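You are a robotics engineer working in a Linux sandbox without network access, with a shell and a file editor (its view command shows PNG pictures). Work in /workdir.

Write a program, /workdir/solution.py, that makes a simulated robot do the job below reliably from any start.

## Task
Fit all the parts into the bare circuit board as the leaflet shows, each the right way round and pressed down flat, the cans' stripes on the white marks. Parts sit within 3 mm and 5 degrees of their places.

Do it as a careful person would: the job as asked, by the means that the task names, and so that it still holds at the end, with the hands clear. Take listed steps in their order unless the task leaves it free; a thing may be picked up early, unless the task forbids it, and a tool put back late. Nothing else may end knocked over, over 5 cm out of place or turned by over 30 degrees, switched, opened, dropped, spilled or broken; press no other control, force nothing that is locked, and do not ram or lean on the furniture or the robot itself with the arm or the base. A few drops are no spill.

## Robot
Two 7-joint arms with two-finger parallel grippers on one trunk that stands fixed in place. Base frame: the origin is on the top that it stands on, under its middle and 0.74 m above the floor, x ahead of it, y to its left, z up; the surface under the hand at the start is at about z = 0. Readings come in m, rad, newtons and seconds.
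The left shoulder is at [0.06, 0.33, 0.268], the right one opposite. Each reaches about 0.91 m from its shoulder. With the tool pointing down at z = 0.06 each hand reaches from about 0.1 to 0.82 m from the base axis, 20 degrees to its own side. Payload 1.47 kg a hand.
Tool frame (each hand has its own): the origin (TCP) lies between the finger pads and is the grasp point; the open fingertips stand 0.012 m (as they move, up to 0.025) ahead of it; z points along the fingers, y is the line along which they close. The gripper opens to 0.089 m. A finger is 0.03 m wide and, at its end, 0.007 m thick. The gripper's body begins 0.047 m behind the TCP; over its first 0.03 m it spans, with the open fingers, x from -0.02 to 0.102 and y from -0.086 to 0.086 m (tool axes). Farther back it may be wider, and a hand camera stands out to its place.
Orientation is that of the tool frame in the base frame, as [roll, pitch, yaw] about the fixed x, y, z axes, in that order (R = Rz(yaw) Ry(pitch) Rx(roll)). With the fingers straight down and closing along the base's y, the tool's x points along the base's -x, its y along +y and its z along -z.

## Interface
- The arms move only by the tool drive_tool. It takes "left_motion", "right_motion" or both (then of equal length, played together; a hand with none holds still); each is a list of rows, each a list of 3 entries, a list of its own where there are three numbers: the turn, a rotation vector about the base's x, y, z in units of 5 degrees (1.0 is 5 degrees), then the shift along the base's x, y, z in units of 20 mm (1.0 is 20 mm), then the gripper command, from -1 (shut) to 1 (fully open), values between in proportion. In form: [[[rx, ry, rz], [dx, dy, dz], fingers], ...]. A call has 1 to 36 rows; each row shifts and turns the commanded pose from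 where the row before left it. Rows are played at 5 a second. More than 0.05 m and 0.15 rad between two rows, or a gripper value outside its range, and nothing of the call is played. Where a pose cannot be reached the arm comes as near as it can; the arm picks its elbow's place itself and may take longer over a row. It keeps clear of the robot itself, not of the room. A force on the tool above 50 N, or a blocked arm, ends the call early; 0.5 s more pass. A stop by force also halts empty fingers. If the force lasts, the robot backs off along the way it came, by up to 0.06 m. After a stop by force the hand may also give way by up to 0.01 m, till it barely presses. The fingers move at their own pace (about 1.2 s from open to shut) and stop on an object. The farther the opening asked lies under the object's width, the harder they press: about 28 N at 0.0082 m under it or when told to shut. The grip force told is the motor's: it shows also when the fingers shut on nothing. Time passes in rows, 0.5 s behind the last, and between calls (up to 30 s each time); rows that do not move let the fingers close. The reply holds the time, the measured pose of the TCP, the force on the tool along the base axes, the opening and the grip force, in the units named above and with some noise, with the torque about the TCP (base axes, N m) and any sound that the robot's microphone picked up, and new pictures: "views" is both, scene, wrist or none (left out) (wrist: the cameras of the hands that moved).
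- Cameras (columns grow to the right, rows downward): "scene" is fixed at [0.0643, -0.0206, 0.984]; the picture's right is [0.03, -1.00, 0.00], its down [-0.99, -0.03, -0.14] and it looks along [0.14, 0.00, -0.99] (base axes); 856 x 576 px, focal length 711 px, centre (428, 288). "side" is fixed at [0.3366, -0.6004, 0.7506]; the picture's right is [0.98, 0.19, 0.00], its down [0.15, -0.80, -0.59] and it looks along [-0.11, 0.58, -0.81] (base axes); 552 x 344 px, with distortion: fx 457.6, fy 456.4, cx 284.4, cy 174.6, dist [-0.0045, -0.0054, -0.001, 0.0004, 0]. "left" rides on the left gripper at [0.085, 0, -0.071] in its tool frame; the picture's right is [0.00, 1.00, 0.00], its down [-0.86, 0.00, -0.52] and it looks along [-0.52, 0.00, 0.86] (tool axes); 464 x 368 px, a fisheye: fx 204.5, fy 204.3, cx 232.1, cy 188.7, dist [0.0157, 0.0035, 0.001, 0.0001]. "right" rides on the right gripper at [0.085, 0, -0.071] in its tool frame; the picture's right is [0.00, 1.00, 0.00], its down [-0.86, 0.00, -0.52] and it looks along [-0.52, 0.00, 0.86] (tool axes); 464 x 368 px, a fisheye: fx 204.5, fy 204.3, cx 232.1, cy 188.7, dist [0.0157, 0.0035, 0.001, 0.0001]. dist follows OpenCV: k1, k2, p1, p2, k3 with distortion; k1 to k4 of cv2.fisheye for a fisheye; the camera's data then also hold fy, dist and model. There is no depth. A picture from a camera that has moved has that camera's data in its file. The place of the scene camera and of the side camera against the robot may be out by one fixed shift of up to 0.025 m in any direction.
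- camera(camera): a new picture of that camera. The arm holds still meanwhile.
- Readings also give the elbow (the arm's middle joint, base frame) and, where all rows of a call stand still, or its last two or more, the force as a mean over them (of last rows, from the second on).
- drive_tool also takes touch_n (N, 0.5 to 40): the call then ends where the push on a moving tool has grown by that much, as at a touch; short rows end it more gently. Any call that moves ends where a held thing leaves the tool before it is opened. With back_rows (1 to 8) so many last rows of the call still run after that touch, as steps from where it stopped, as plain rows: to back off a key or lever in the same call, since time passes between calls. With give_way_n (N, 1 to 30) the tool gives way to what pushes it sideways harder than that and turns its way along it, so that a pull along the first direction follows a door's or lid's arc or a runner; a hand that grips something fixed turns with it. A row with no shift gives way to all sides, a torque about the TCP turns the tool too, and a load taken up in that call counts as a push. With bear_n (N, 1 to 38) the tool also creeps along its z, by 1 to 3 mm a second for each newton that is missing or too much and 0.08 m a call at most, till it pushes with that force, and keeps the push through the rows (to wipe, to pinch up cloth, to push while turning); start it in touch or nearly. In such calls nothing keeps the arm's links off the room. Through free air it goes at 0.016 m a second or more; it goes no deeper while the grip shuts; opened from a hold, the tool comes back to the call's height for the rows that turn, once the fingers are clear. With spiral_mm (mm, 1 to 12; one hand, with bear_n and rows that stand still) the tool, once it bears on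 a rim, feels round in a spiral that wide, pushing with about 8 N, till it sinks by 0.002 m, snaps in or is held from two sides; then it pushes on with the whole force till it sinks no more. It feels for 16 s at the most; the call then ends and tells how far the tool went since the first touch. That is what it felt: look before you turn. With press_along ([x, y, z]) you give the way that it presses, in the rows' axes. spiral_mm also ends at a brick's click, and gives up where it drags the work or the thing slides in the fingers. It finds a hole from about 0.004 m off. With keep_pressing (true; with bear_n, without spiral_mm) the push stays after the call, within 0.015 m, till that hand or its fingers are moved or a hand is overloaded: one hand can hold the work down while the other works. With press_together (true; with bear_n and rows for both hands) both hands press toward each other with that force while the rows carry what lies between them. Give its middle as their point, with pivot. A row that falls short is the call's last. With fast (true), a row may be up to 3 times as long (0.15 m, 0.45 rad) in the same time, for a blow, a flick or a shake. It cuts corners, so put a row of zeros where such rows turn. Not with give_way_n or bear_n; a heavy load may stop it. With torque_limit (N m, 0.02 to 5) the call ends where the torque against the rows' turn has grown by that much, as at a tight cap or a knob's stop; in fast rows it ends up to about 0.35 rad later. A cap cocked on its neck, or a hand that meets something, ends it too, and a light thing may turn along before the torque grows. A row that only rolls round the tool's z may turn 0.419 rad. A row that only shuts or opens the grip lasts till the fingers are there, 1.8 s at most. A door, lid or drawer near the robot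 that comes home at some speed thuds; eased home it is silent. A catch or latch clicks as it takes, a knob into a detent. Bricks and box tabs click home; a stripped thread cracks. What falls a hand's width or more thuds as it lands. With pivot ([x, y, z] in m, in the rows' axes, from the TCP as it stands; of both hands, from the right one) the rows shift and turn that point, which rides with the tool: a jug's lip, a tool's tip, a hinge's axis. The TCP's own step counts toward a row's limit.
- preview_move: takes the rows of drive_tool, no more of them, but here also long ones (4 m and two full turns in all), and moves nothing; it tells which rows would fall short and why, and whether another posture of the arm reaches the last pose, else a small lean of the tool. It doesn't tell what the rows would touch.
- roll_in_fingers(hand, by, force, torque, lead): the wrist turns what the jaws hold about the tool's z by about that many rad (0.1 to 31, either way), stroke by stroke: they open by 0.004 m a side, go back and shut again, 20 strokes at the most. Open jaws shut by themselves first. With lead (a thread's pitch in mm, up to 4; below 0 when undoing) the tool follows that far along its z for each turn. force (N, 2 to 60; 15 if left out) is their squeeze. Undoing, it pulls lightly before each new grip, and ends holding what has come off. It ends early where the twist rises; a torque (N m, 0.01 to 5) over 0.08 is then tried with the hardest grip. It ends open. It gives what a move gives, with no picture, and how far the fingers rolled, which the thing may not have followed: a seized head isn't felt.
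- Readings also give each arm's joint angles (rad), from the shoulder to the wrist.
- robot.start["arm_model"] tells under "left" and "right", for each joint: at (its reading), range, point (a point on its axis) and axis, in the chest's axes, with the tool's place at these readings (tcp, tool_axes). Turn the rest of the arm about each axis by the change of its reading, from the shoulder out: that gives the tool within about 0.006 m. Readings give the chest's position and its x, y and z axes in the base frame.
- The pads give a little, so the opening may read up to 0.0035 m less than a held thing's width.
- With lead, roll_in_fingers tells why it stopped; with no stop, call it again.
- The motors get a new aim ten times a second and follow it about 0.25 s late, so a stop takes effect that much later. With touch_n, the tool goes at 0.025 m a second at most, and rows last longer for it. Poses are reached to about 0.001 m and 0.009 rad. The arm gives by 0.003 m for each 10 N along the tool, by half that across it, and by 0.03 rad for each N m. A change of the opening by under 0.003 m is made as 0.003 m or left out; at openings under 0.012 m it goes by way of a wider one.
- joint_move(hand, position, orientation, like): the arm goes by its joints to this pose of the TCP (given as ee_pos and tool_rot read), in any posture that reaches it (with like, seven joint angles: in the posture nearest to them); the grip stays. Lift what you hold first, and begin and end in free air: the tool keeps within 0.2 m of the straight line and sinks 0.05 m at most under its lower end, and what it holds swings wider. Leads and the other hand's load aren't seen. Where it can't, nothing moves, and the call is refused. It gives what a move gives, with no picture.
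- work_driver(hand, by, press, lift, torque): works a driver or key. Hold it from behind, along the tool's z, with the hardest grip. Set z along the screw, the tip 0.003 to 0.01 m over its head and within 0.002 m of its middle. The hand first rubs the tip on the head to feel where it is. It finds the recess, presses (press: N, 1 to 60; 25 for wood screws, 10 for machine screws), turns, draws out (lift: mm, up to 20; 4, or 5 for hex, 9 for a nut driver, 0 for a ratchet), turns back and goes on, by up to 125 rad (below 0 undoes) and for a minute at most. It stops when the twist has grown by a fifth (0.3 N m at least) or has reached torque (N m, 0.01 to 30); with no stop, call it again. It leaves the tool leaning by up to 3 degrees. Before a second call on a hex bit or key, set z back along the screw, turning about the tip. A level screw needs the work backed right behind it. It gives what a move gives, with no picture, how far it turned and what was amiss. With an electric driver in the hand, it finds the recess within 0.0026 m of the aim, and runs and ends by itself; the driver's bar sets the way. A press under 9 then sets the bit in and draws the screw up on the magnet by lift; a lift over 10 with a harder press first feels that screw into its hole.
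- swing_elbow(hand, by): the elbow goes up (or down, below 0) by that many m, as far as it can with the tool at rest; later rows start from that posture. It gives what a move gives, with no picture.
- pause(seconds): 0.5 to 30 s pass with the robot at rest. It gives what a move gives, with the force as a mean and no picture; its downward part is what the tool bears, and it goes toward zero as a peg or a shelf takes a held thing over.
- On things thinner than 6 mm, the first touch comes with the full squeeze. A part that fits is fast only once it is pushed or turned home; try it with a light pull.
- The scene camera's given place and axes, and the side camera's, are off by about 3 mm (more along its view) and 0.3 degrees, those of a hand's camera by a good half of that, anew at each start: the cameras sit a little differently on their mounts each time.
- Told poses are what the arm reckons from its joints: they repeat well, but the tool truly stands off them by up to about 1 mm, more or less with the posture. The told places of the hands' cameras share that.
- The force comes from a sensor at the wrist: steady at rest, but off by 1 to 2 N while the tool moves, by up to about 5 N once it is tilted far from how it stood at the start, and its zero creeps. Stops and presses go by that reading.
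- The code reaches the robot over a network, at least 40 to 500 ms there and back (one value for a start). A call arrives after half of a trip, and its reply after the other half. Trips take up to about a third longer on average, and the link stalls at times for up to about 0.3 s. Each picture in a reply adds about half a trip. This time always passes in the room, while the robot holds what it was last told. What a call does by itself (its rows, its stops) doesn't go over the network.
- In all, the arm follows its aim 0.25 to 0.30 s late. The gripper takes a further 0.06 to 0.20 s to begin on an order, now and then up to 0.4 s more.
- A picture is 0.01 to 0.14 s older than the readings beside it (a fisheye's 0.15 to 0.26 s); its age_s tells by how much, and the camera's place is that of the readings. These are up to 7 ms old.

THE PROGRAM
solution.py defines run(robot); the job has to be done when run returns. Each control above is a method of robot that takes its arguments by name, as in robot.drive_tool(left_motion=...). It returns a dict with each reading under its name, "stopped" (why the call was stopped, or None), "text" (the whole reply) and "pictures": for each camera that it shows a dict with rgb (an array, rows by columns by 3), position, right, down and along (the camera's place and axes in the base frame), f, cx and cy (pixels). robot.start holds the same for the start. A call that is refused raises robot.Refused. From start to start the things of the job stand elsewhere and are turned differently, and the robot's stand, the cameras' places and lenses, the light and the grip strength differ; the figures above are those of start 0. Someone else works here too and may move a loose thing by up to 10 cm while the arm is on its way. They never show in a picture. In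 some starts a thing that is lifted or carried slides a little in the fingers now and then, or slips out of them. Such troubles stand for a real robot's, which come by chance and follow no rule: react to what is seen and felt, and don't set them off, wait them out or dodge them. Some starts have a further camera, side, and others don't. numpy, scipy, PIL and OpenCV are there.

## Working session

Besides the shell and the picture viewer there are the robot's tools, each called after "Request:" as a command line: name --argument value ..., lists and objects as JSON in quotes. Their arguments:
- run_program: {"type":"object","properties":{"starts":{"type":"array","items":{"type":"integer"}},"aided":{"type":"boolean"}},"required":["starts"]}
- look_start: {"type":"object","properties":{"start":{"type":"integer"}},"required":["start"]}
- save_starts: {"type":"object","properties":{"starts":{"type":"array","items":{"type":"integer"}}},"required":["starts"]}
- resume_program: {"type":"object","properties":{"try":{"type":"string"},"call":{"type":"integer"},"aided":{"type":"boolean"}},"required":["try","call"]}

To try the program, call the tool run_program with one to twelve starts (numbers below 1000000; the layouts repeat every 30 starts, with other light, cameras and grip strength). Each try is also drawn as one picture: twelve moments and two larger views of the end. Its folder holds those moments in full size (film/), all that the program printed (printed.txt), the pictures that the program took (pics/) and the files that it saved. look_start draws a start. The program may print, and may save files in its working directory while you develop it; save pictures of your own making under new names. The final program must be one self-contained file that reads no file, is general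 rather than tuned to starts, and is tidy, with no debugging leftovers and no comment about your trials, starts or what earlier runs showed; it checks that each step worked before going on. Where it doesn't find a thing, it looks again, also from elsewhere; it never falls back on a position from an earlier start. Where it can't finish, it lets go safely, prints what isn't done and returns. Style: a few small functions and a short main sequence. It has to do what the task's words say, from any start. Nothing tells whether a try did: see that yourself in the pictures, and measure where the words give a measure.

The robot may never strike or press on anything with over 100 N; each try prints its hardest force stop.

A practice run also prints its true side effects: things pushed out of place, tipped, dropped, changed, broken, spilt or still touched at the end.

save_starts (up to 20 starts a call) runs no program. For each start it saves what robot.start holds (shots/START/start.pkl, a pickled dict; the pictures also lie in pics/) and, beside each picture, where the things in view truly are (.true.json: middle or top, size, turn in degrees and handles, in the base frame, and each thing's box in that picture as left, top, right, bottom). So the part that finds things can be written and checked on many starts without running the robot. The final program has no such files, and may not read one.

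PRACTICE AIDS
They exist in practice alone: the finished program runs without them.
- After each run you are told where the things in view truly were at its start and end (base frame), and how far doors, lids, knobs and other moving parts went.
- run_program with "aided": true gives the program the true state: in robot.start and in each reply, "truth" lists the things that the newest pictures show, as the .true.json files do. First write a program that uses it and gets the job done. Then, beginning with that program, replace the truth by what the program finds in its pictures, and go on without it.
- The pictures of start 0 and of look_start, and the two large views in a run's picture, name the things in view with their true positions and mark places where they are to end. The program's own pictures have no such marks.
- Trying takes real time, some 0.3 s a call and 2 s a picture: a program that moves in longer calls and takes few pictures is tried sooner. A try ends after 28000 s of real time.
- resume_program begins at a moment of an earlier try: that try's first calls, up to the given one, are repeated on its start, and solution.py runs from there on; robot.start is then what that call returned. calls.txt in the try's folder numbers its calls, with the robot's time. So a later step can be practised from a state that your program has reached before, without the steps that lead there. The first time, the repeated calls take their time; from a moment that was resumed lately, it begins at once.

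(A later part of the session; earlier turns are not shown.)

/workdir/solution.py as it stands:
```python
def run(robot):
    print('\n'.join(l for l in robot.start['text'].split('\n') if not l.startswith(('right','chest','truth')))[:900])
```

View /workdir/v/a.png

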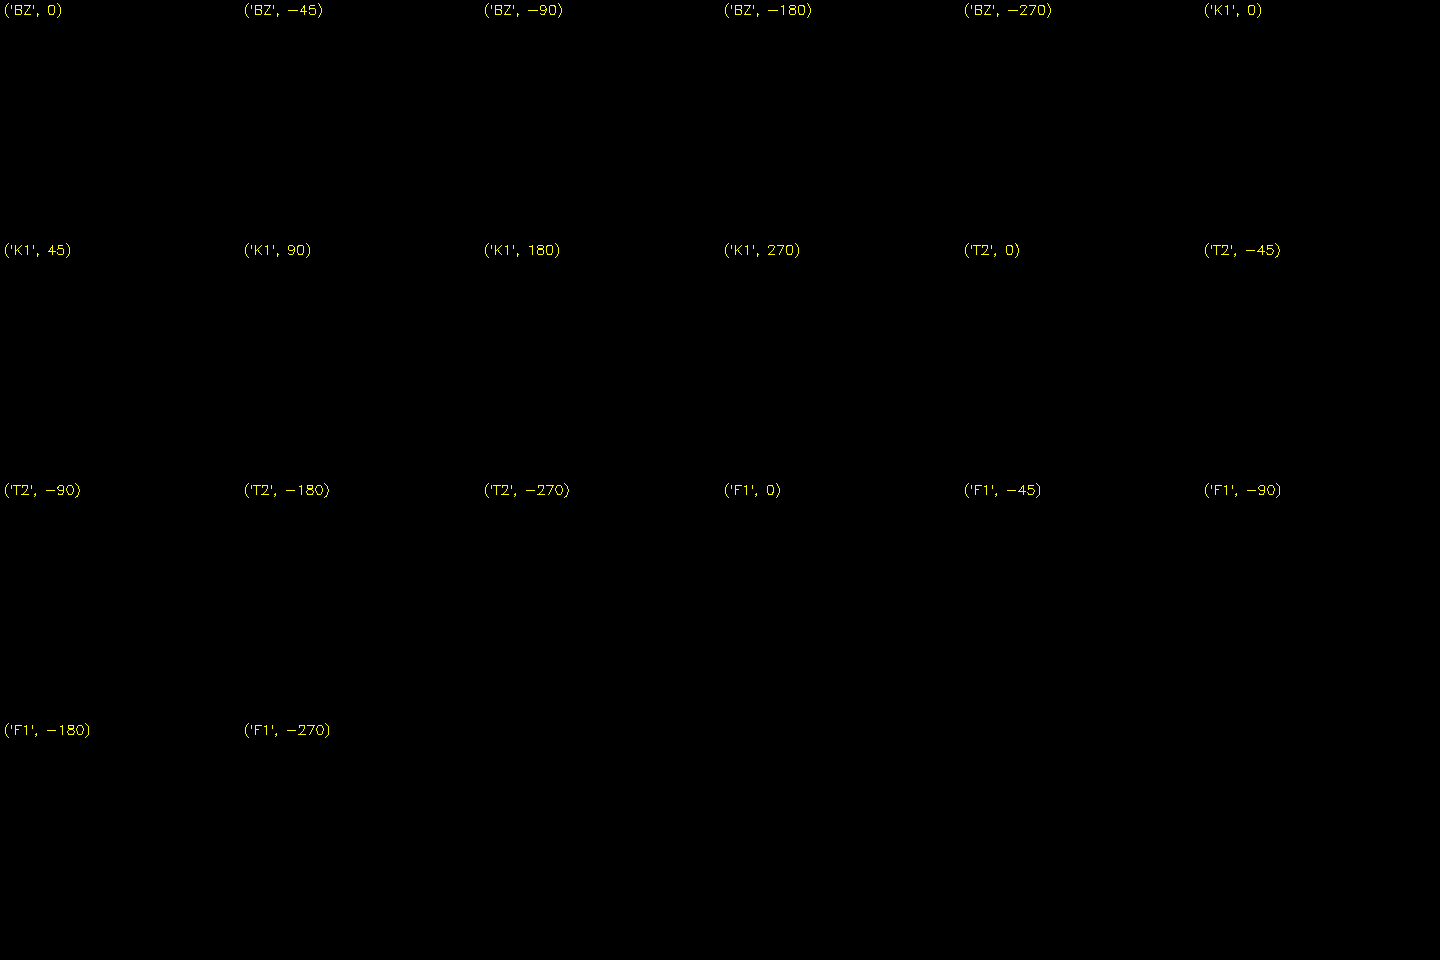

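```bash
cd /workdir && ls src dev && cat build.sh && cat src/a_kit.py
```

```text
dev:
bd.py
cal.pkl
cal1.py
cal2.py
crops.py
e1.py
e10.py
e11.py
e12.py
e13.py
e2.py
e3.py
e4.py
e5.py
e6.py
e7.py
e8.py
e9.py
geo.py
lib0.py
lib1.py
model0.py
sub.py
t.py
v1.py
v10.py
v11.py
v12.py
v13.py
v14.py
v15.py
v16.py
v17.py
v18.py
v19.py
v2.py
v20.py
v21.py
v22.py
v23.py
v24.py
v3.py
v4.py
v5.py
v6.py
v7.py
v8.py
v9.py
z0.py
z1.py
z2.py

src:
a_kit.py
b_view.py
c_board.py
d_find.py
e_hand.py
f_bench.py
g_grip.py
h_insert.py
j_job.py
#!/bin/sh
# usage: build.sh [dev files...]
cat src/[a-y]_*.py "$@" > solution.py && python3 -c "import ast;ast.parse(open('solution.py').read())" && wc -l solution.py
"""Fit the parts into the circuit board in the leaflet's order, guided by the hand cameras.

Lengths are in metres, except in the drawings of the kit, which are in millimetres. A part's
frame has x to its right, y to its back and z up, from the middle of its pins on its underside;
the board's frame has the same axes, from the middle of its top.
"""
import copy
import functools
import itertools
from collections import namedtuple

import cv2
import numpy as np
from scipy.ndimage import gaussian_filter
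from scipy.optimize import least_squares
from scipy.spatial import ConvexHull
from scipy.spatial.transform import Rotation

MM = 0.001
X, Y, Z = np.eye(3)
HUB = np.array([0.27, 0, 0.13])  # a place for the tool in easy reach of both hands, and above all parts


# ---------------------------------------------------------------- poses

def pose(place=(0, 0, 0), axes=np.eye(3)):
    matrix = np.eye(4)
    matrix[:3, :3], matrix[:3, 3] = axes, place
    return matrix


def turn(axis, degrees):
    return Rotation.from_rotvec(np.radians(degrees) * np.asarray(axis)).as_matrix()


def turn_between(start, end):
    return Rotation.from_matrix(end[:3, :3] @ start[:3, :3].T).as_rotvec()


def nudged(frame, step, about=None):
    """The frame shifted by step[:3] and turned by step[3:] about a point, by default its origin."""
    about = frame[:3, 3] if about is None else about
    axes = Rotation.from_rotvec(step[3:]).as_matrix()
    return pose(about + step[:3] - axes @ about, axes) @ frame


def carried(frame, points):
    return np.asarray(points) @ frame[:3, :3].T + frame[:3, 3]


def unit(vectors):
    return vectors / np.linalg.norm(vectors, axis=-1, keepdims=True)


def tilt(frame):
    """The angle of a frame's z axis from the vertical, in degrees."""
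    return np.degrees(np.arccos(np.clip(frame[2, 2], -1, 1)))


inverse = np.linalg.inv


# ---------------------------------------------------------------- the kit

Solid = namedtuple("Solid", "material normals offsets faces corners")
MATERIALS = dict(black=(36, 36, 39), metal=(175, 177, 182), blue=(32, 80, 155), yellow=(185, 175, 62),
                 green=(45, 115, 72), red=(150, 42, 48), orange=(175, 92, 33), brown=(88, 64, 58),
                 copper=(122, 72, 37), tan=(140, 128, 80), shaded=(85, 85, 88))
SIGHTS = np.array([turn(Z, 137.5 * n) @ turn(Y, np.degrees(np.arccos(z))) @ Z
                   for n, z in enumerate(np.linspace(-0.995, 0.995, 200))])
PIN = 6 * MM


def prism(material, outline, low, high, axis=2):
    """A convex solid: an anticlockwise outline drawn out along an axis. Round sides are one face."""
    outline = np.array(outline, float)
    count = len(outline)
    sides = unit((np.roll(outline, -1, 0) - outline) @ [[0, -1], [1, 0]])
    normals = np.vstack([np.c_[sides, np.zeros(count)], -Z, Z])
    offsets = np.r_[(sides * outline).sum(1), -low, high]
    faces = np.r_[np.arange(count) * (count == 4), 4, 5]
    corners = np.array([(*point, height) for point in outline for height in (low, high)])
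    return Solid(material, np.roll(normals, axis + 1, 1), offsets * MM, faces, np.roll(corners, axis + 1, 1) * MM)


def box(material, x, y, z):
    """A box; each side is given as a range, or as a width about the middle."""
    (x0, x1), (y0, y1) = (side if isinstance(side, tuple) else (-side / 2, side / 2) for side in (x, y))
    return prism(material, [(x0, y0), (x1, y0), (x1, y1), (x0, y1)], *z)


def arc(radius, degrees=range(0, 360, 15), middle=(0, 0)):
    return middle + radius * np.c_[np.cos(np.radians(degrees)), np.sin(np.radians(degrees))]


def can(material, radius, height):
    return [prism(material, arc(radius), 0, height),
            prism("metal", arc(0.8 * radius), height - 1, height + 0.1),
            prism("metal", arc(radius + 0.2, range(-122, -57, 16)), 0.11 * height, height - 0.3)]


def hull(corners):
    planes = np.unique(ConvexHull(corners).equations.round(6), axis=0)
    return Solid(None, planes[:, :3], -planes[:, 3], np.zeros(len(planes), int), corners)


def gaps(points, things):
    """For each point: how far it lies outside the nearest of some things, each a convex solid and its pose."""
    return np.min([(carried(inverse(frame), points) @ solid.normals.T - solid.offsets).max(-1)
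                   for solid, frame in things], axis=0)


def cast(solids, frame, origin, rays):
    """For each ray: the face that it meets first (6 numbers a solid, -1 for none) and its distance."""
    local = inverse(frame)
    origin, rays = carried(local, origin), (rays.reshape(-1, 3) @ local[:3, :3].T).astype(np.float32)
    face, depth = np.full(len(rays), -1), np.full(len(rays), np.inf, np.float32)
    for number, solid in enumerate(solids):
        slope = solid.normals.astype(np.float32) @ rays.T + 1e-9
        distance = (solid.offsets - solid.normals @ origin).astype(np.float32)[:, None] / slope
        entries = np.where(slope < 0, distance, 0)
        entry = entries.max(0)
        hit = np.flatnonzero((entry < np.where(slope > 0, distance, np.inf).min(0)) & (entry < depth) & (entry > 0))
        face[hit], depth[hit] = 6 * number + solid.faces[entries[:, hit].argmax(0)], entry[hit]
    return face, depth


def facing_grid(middle, ahead, radius, step):
    """A square of points across a line of sight, set askew so that no edge runs along its rows."""
    across = turn(ahead, 27) @ unit(np.cross(ahead, np.eye(3)[np.abs(ahead).argmin()]))
    axes = np.array([across, np.cross(ahead, across)])
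    ticks = np.arange(-radius, radius + step, step)
    return middle + np.dstack(np.meshgrid(ticks, ticks)) @ axes, axes


class Kind:
    """A kind of part: its body, its pins, and how far above its underside the fingertips go."""

    def __init__(self, name, body, pins, tip, pin_width=1.0, rolls=False):
        self.name, self.body, self.tip, self.rolls = name, body, tip * MM, rolls
        self.pins = np.array([(x, y, 0) for x, y in pins]) * MM
        self.whole = body + [box("metal", (x - pin_width / 2, x + pin_width / 2), (y - 0.5, y + 0.5), (-PIN / MM, 0))
                             for x, y in pins]
        self.materials = sorted({solid.material for solid in body})
        self.hull = hull(np.vstack([solid.corners for solid in body]))
        self.low, self.high = self.hull.corners.min(0), self.hull.corners.max(0)
        self.size, self.middle = self.high - self.low, (self.high + self.low) / 2
        self.radius = np.linalg.norm(self.hull.corners - self.middle, axis=1).max()

    def looks(self):
        """For each of the SIGHTS: evenly spread points of the body that show, their materials, and each one's area."""
        step = self.radius / 11
        materials = np.array([self.materials.index(solid.material) for solid in self.body] + [-1])
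        points, shown = [], []
        for sight in SIGHTS:
            eye = self.middle + 0.15 * sight
            rays = unit(facing_grid(self.middle, -sight, self.radius, step)[0].reshape(-1, 3) - eye)
            face, depth = cast(self.body, pose(), eye, rays)
            order = np.argsort(depth)
            points.append(eye + rays[order] * np.minimum(depth[order], 0.15 + self.radius)[:, None])
            shown.append(materials[face[order] // 6])
        count = (np.array(shown) >= 0).sum(1).max()
        return np.array(points, np.float32)[:, :count], np.array(shown)[:, :count], (step / MM) ** 2


RELAY = Kind("relay", [box("blue", 19, 15.4, (0, 15.5))], [(-6, 6), (7, 0), (-6, -6)], 3)
BUZZER = Kind("buzzer", [prism("black", arc(6), 0, 9.5), prism("metal", arc(1, range(0, 360, 45)), 9, 9.6)],
              [(-3.8, 0), (3.8, 0)], 2, rolls=True)
SMALL_TRANSFORMER = Kind("small transformer", [
    box("black", 18, 16, (0, 3)), box("blue", 19, 6, (3, 18)), box("yellow", 12.5, 14.5, (4.5, 15))],
    [(0, 6), (-6, -6), (6, -6)], 4)
TERMINAL = Kind("terminal", [box("green", 16, 12, (0, 17))]
                + [prism("metal", arc(2.3, range(0, 360, 30), (x, 0)), 16, 17.1) for x in (-3.8, 3.8)],
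                [(-3.8, 0), (3.8, 0)], 4)
FILM = Kind("film capacitor", [box("red", 24.8, 9.2, (0.6, 19))], [(-11, 0), (11, 0)], 5)
FUSE = Kind("fuse", [box("orange", 19, 5, (0, 10)), box("orange", 19, 6, (10, 12.5))],
            [(-4.6, 0), (4.6, 0)], 2, pin_width=5)
BLACK_CAN = Kind("black can", can("black", 8, 26), [(0, 3.75), (0, -3.75)], 10, rolls=True)
CARD = Kind("control card", [
    box("green", 40, 1.6, (3.5, 28)), box("black", 34, 4, (0, 3.5)),
    box("black", (-14, 2), (-3.5, -0.8), (12, 20)), box("blue", (7.5, 16.5), (-5, -0.8), (14.5, 23.5))],
    [(-15, 0), (-10, 0), (15, 0)], 16)
HEAT_SINK = Kind("heat sink", [box("metal", 56, (-3.5, -0.5), (0, 38))]
                 + [box("shaded", (x - 0.6, x + 0.6), (-0.5, 8.5), (0, 38)) for x in np.linspace(-27.4, 27.4, 11)]
                 + [box("shaded", 54, (-0.5, -0.4), (0, 37.8))]
                 + [box("black", (x - 5, x + 5), (-8, -3.5), (4, 13)) for x in (-17, 0, 17)],
                 [(-24, 0), (24, 0), (0, -7)], 22)
BROWN_CAN = Kind("brown can", can("brown", 12.5, 40), [(0, 5), (0, -5)], 22, rolls=True)
INDUCTOR = Kind("inductor", [box("tan", 16, 26, (0, 2))]
                + [prism("copper", arc(r, middle=(0, 19.5)), -x, x, axis=0) for r, x in ((17.6, 4), (15.3, 7.2))],
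                [(0, 10), (0, -10)], 15)
LARGE_TRANSFORMER = Kind("large transformer", [
    box("black", 36, 38, (0, 4)), box("yellow", 42, 15, (1.5, 42)), box("yellow", 29, 33, (10, 34)),
    box("black", 33, 35, (34, 35.5)), box("metal", 32, 9, (41, 42.1))],
    [(-10, 16), (10, 16), (-15, -16), (-5, -16), (5, -16), (15, -16)], 18)

Site = namedtuple("Site", "name kind x y z")
LEAFLET = [
    Site("K1", RELAY, 82, -38, 0), Site("BZ", BUZZER, -26, -28, 0),
    Site("T2", SMALL_TRANSFORMER, -52, -38, 0), Site("J1", TERMINAL, -84, -38, 0),
    Site("C5", FILM, 46, -19, 0), Site("C6", FILM, 46, -42, 0),
    Site("F1", FUSE, -84, 34, 8), Site("F2", FUSE, -84, 8, 8),
    Site("C1", BLACK_CAN, -52, 40, 0), Site("C2", BLACK_CAN, -52, 16, 0), Site("C3", BLACK_CAN, -52, -8, 0),
    Site("U1", CARD, 4, -42, 0),
    Site("Q1", HEAT_SINK, -4, 44, 0), Site("Q2", HEAT_SINK, 64, 44, 0),
    Site("C4", BROWN_CAN, 46, 10, 0), Site("L1", INDUCTOR, 84, 4, 0),
    Site("T1", LARGE_TRANSFORMER, -4, 3, 0)]
MAT_TOP, BOARD_TOP = 14 * MM, 20 * MM
BOARD_SIZE = (200 * MM, 110 * MM)
HOLDER = ([box(None, 242, 146, (-20, 0))]
          + [box(None, (x - 9, x + 9), (y - 4, y + 4), (0, 6)) for x in (-106, 106) for y in (-22, 24)]
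          + [box(None, (-96, -72), (y - 4, y + 4), (0, 8)) for y in (8, 34)])


def seat(site):
    """A site's pose on the board."""
    return pose(np.array([site.x, site.y, site.z]) * MM)


PADS = np.vstack([carried(seat(site), site.kind.pins) for site in LEAFLET if not site.z])
```

```bash
cd /workdir && cat src/b_view.py src/c_board.py
```

```text
# ---------------------------------------------------------------- pictures

def blur(image, sigma):
    return cv2.GaussianBlur(image.astype(np.float32), (0, 0), sigma)


def colour_bins(rgb):
    return (np.log1p(np.clip(rgb, 0, 255) / 12) * 15.4).astype(int) @ [48 * 48, 48, 1]


def colour_density(colours):
    counts = np.bincount(colour_bins(colours).ravel(), minlength=48 ** 3).reshape(48, 48, 48)
    return gaussian_filter((counts / counts.sum()).astype(np.float32), 1.0).ravel()


def material_density(material, ground):
    """The colours that a material takes on in light and shade, with gloss, and blurred into its ground."""
    lit = np.geomspace(0.3, 1.5, 24)[:, None] * MATERIALS[material]
    cast_on = [lit * tint for tint in (1, (1.05, 1, 0.95), (0.95, 1, 1.05), (ground / ground.mean()) ** 0.6)]
    return colour_density(np.array([(colours + gloss) * (1 - mix) + mix * ground
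                                    for colours in cast_on for gloss in (-4, 5) for mix in (0, 0.02, 0.1, 0.2)]))


def told_pose(picture):
    axes = Rotation.from_matrix(np.column_stack([picture["right"], picture["down"], picture["along"]]))
    return pose(picture["position"], axes.as_matrix())


class View:
    """A picture of a fisheye hand camera, taken with the tool at a pose; mount is the camera's pose on the tool."""

    def __init__(self, picture, tool, mount):
        self.rgb, self.dist = picture["rgb"].astype(np.float32), np.r_[1, picture["dist"]][::-1]
        self.focus, self.centre = np.array([picture["f"], picture["fy"]]), np.array([picture["cx"], picture["cy"]])
        self.tool = tool
        self.remount(mount)
        self.open = np.zeros(self.rgb.shape[:2], np.uint8)
        cv2.circle(self.open[1:-1], self.centre.astype(int), int(0.47 * self.rgb.shape[1]), 1, -1)

    def remount(self, mount):
        frame = self.tool @ mount
        self.place, self.axes = frame[:3, 3], frame[:3, :3]
        return self

    def pixels(self, points):
        local = (points - self.place) @ self.axes
        aside = np.hypot(local[..., :1], local[..., 1:2]) + 1e-12
        angle = np.arctan2(aside, local[..., 2:])
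        return self.centre + self.focus * local[..., :2] * angle * np.polyval(self.dist, angle ** 2) / aside

    def cells(self, points):
        columns, rows = np.moveaxis(self.pixels(points).round().astype(int), -1, 0)
        return rows.clip(0, self.open.shape[0] - 1), columns.clip(0, self.open.shape[1] - 1)

    def sample(self, points):
        """The colours seen at a grid of points."""
        return cv2.remap(self.rgb, self.pixels(points).astype(np.float32), None, cv2.INTER_CUBIC)

    def covers(self, points):
        return self.open[self.cells(points)] > 0

    def without(self, things):
        """This view with known things, each a convex solid and its pose, masked out."""
        view = copy.copy(self)
        view.open = self.open.copy()
        for solid, frame in things:
            outline = cv2.convexHull(self.pixels(carried(frame, solid.corners)).round().astype(np.int32))
            cv2.fillConvexPoly(view.open, outline, 0)
        return view

    def weighed(self, kind, spot=None):
        """This view with its evidence: per material of a part and pixel, how much likelier the colour is on it
        than on the ground around a spot, or anywhere. A last layer is empty."""
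        ground = self.open > 0
        if spot is not None:
            inner = 1.3 * self.focus[0] * kind.radius / np.linalg.norm(spot - self.place)
            away = np.hypot(*(np.indices(ground.shape).T - self.pixels(spot)[::-1]).T)
            ground &= (away > inner) & (away < inner + 30)
        ground = np.vstack([self.rgb[ground][::3], [90, 90, 90]])
        own = [material_density(material, np.median(ground, 0) + 1) for material in kind.materials]
        rival = colour_density(np.multiply.outer([1, 0.8, 0.6], ground)) + 0.05 * sum(own) + 1e-4
        bins, view = colour_bins(self.rgb), copy.copy(self)
        layers = [np.log(np.minimum(0.15 + (density + 5e-5) / rival, 7))[bins] * self.open for density in own]
        view.evidence = np.array(layers + [0 * layers[0]])
        return view


def agreement(kind, frames, views):
    """For each pose of a part: how well the views show its materials there, in about square millimetres."""
    points, materials, area = kind.looks
    axes, places = frames[:, :3, :3], frames[:, :3, 3]
    total = 0
    for view in views:
        eyes = np.einsum("nji,nj->ni", axes, view.place - places) - kind.middle
        sight = (eyes @ SIGHTS.T).argmax(1)
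        rows, columns = view.cells(points[sight] @ axes.transpose(0, 2, 1) + places[:, None])
        total += view.evidence[materials[sight], rows, columns].sum(1)
    return total * area / len(views)


def drawing(solids, frame, view, points):
    """The picture at a grid of points, the same with each face of a part evenly shaded, the faces, and their depths."""
    seen, shown = view.sample(points), view.covers(points)
    face, depth = (layer.reshape(shown.shape) for layer in cast(solids, frame, view.place, unit(points - view.place)))
    drawn = np.zeros_like(seen)
    for number in np.unique(face):
        mask = (face == number) & shown
        shade = blur(seen * mask[..., None], 4) / (blur(mask, 4)[..., None] + 1e-6)
        drawn += blur(face == number, 1.5)[..., None] * shade
    return seen, drawn, face, depth


def likeness(kind, frames, views):
    """For some poses of a part at one spot: how well its colours show there, and the same less what its drawing
    leaves unexplained; both per area of the part."""
    middle = carried(frames[0], kind.middle)
    materials = np.array([kind.materials.index(solid.material) for solid in kind.body] + [-1])
    colours, errors, area = np.zeros((3, len(frames)))
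    for view in views:
        points, _ = facing_grid(middle, unit(middle - view.place), kind.radius + 6 * MM, 0.5 * MM)
        shown, cells = view.covers(points), view.cells(points)
        for number, frame in enumerate(frames):
            seen, drawn, face, _ = drawing(kind.body, frame, view, points)
            colours[number] += view.evidence[(materials[face // 6], *cells)].sum()
            errors[number] += np.log1p(((seen - drawn) ** 2).mean(-1) / 40)[shown].sum()
            area[number] += (face >= 0).sum()
    return colours / area, (colours - 2 * errors) / area.mean()


def edge_equations(kind, frame, view):
    """Normal equations for the step of a part's pose that lays its drawn edges on the picture's."""
    step, middle = 0.35 * MM, carried(frame, kind.middle)
    ahead = unit(middle - view.place)
    points, axes = facing_grid(middle, ahead, kind.radius + 3 * MM, step)
    seen, drawn, face, depth = drawing(kind.body, frame, view, points)
    depth = cv2.erode(np.minimum(depth, 9), np.ones((5, 5)))
    edges = blur(cv2.Laplacian(face.astype(np.float32), -1) != 0, 1) > 0.05
    use = edges & (depth < 9) & (blur(view.covers(points), 1.5) > 0.98)
    slope = np.stack(np.gradient(drawn, step, axis=(1, 0)), -1)[use] @ axes
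    ray, error = unit(points[use] - view.place)[:, None], (drawn - seen)[use]
    slope -= (slope * ray).sum(-1, keepdims=True) / (ray @ ahead)[..., None] * ahead
    arm = view.place + ray * depth[use][:, None, None] - middle
    weight = 1 / np.sqrt(150 + (error ** 2).mean(-1, keepdims=True)) / 5
    rows = (np.concatenate([slope, np.cross(arm, slope)], -1) * weight[..., None]).reshape(-1, 6)
    return rows.T @ rows, rows.T @ (error * weight).ravel()


def in_units(spread):
    """A pose's doubt, given along (mm) and about (degrees) the base axes, in metres and radians."""
    return np.array(spread) * np.repeat([MM, np.radians(1)], 3)


def refine(kind, frame, views, spread):
    """A part's pose fitted to its edges in the views."""
    prior, total = np.diag(in_units(spread) ** -2), np.zeros(6)
    for _ in range(14):
        matrices, sides = zip(*(edge_equations(kind, frame, view) for view in views))
        step = 1.3 * np.linalg.solve(sum(matrices) + prior, sum(sides) - prior @ total)
        frame, total = nudged(frame, step, carried(frame, kind.middle)), total + step
        if np.linalg.norm(step[:3]) + np.linalg.norm(step[3:]) * kind.radius < 0.03 * MM:
            break
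    return frame


def climb(kind, frames, views, spread, keep):
    """The most agreeing of some poses, each bettered by ever smaller random steps; best first, with their scores."""
    random = np.random.default_rng(0)
    frames = frames[np.argsort(-agreement(kind, frames, views))[:keep]]
    for scale in np.geomspace(1, 0.15, 10):
        steps = scale * in_units(spread) * random.normal(size=(len(frames), 24, 6))
        steps[:, 0] = 0
        axes = Rotation.from_rotvec(steps[..., 3:].reshape(-1, 3)).as_matrix().reshape(-1, 24, 3, 3)
        trials = np.repeat(frames[:, None], 24, 1)
        trials[..., :3, :3] = axes @ trials[..., :3, :3]
        trials[..., :3, 3] += steps[..., :3] + (frames[:, None] - trials)[..., :3, :3] @ kind.middle
        scores = agreement(kind, trials.reshape(-1, 4, 4), views).reshape(-1, 24)
        frames = trials[np.arange(len(frames)), scores.argmax(1)]
    order = np.argsort(-scores.max(1))
    return frames[order], scores.max(1)[order]


# ---------------------------------------------------------------- the board

def level_grid(middle, radius, step):
    ticks = np.arange(-round(radius / step), round(radius / step) + 1) * step
    return middle + np.dstack(np.meshgrid(ticks, ticks)) @ np.array([X, Y])


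def peak(scores):
    """The best score of a map, and its (column, row) from the map's middle, to a part of a cell."""
    row, column = np.unravel_index(scores.argmax(), scores.shape)
    place = np.array([column, row], float)
    for axis, (line, at) in enumerate([(scores[row], column), (scores[:, column], row)]):
        if 0 < at < len(line) - 1:
            before, top, after = line[at - 1:at + 2]
            place[axis] += (before - after) / (2 * (before - 2 * top + after) - 1e-9)
    return scores.max(), place - (np.array(scores.shape[::-1]) - 1) / 2


def seen_pads(view, board, reach):
    """The solder pads that show within reach of where they should be, and their pixels."""
    step = 0.2 * MM
    radius = np.linalg.norm(level_grid(0, 2.4 * MM, step), axis=-1)
    ring = blur((radius > 1 * MM) & (radius < 2.1 * MM), 1.5)
    found, pixels = [], []
    for pad in PADS:
        patch = carried(board, level_grid(pad, 2.4 * MM + reach, step))
        if view.covers(patch).all():
            score, place = peak(cv2.matchTemplate(view.sample(patch)[..., 0].copy(), ring, cv2.TM_CCOEFF_NORMED))
            if score > 0.6 and np.abs(place).max() * step < reach - step:
                found.append(pad)
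                pixels.append(view.pixels(carried(board, pad + np.r_[place * step, 0])))
    return np.reshape(found, (-1, 3)), np.reshape(pixels, (-1, 2))


def fit_board(views, board, mount, reaches, doubt):
    """The board's pose and the camera's mount from the pads in the views, and how many pads agree.

    doubt scales how far the mount may change: 1 to calibrate, near 0 to keep it."""
    spread = doubt * np.repeat([4 * MM, np.radians(0.4)], 3)
    step = np.zeros(12)

    def moved(step):
        return nudged(board, step[:6]), nudged(mount, step[6:])

    def errors(step, seen):
        frame, camera = moved(step)
        misses = [(view.remount(camera).pixels(carried(frame, points)) - pixels).ravel()
                  for view, (points, pixels) in zip(views, seen)]
        level = np.r_[(frame[2, 3] - BOARD_TOP) / MM, frame[:2, 2] / 0.01]
        return np.concatenate([0.3 * step[6:] / spread, 0.3 * level, *misses])

    for reach in reaches:
        seen = [seen_pads(view.remount(moved(step)[1]), moved(step)[0], reach) for view in views]
        step = least_squares(errors, step, loss="cauchy", f_scale=0.5, x_scale=MM, args=[seen]).x
    return *moved(step), int((np.abs(errors(step, seen)[9:]).reshape(-1, 2).max(1) < 0.6).sum())


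def patches(views, height, test):
    """The pose and sides of each level patch at a height whose colour passes a test in all near views."""
    step = 1.5 * MM
    points = level_grid(HUB * [1, 1, 0] + height * Z, 0.54, step)
    shown, failed = np.zeros((2, *points.shape[:2]), bool)
    for view in views:
        near = view.covers(points) & (np.linalg.norm((points - view.place)[..., :2], axis=-1) < 0.22)
        shown |= near
        failed |= near & ~test(*np.moveaxis(view.sample(points), -1, 0))
    mask = (blur(shown & ~failed, 1.5) > 0.4).astype(np.uint8)
    for outline in cv2.findContours(mask, cv2.RETR_EXTERNAL, cv2.CHAIN_APPROX_SIMPLE)[0]:
        centre, sides, angle = cv2.minAreaRect(outline)
        axes = turn(Z, angle + 90 * (sides[0] < sides[1]))
        yield pose(points[0, 0] + np.r_[centre, 0] * step, axes), np.sort(sides)[::-1] * step


def find_board(view, mount):
    """The bare board's pose, from its green face and its pads; None if it doesn't show."""
    for frame, sides in patches([view], BOARD_TOP, lambda r, g, b: (g > 1.2 * b) & (g > 1.5 * r)):
        if np.abs(sides - BOARD_SIZE).max() < 12 * MM:
            fits = [fit_board([view], frame @ pose(axes=turn(Z, half)), mount, (4 * MM, 2 * MM), 0.01)
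                    for half in (0, 180)]
            board, _, count = max(fits, key=lambda fit: fit[2])
            if count >= 10:
                return board
    return None


def find_mats(views):
    return [(box(None, *sides / MM, (-MAT_TOP / MM, 0)), frame)
            for frame, sides in patches(views, MAT_TOP, lambda r, g, b: (r > 1.25 * g) & (b > 0.95 * g))
            if sides.min() > 0.08]
```

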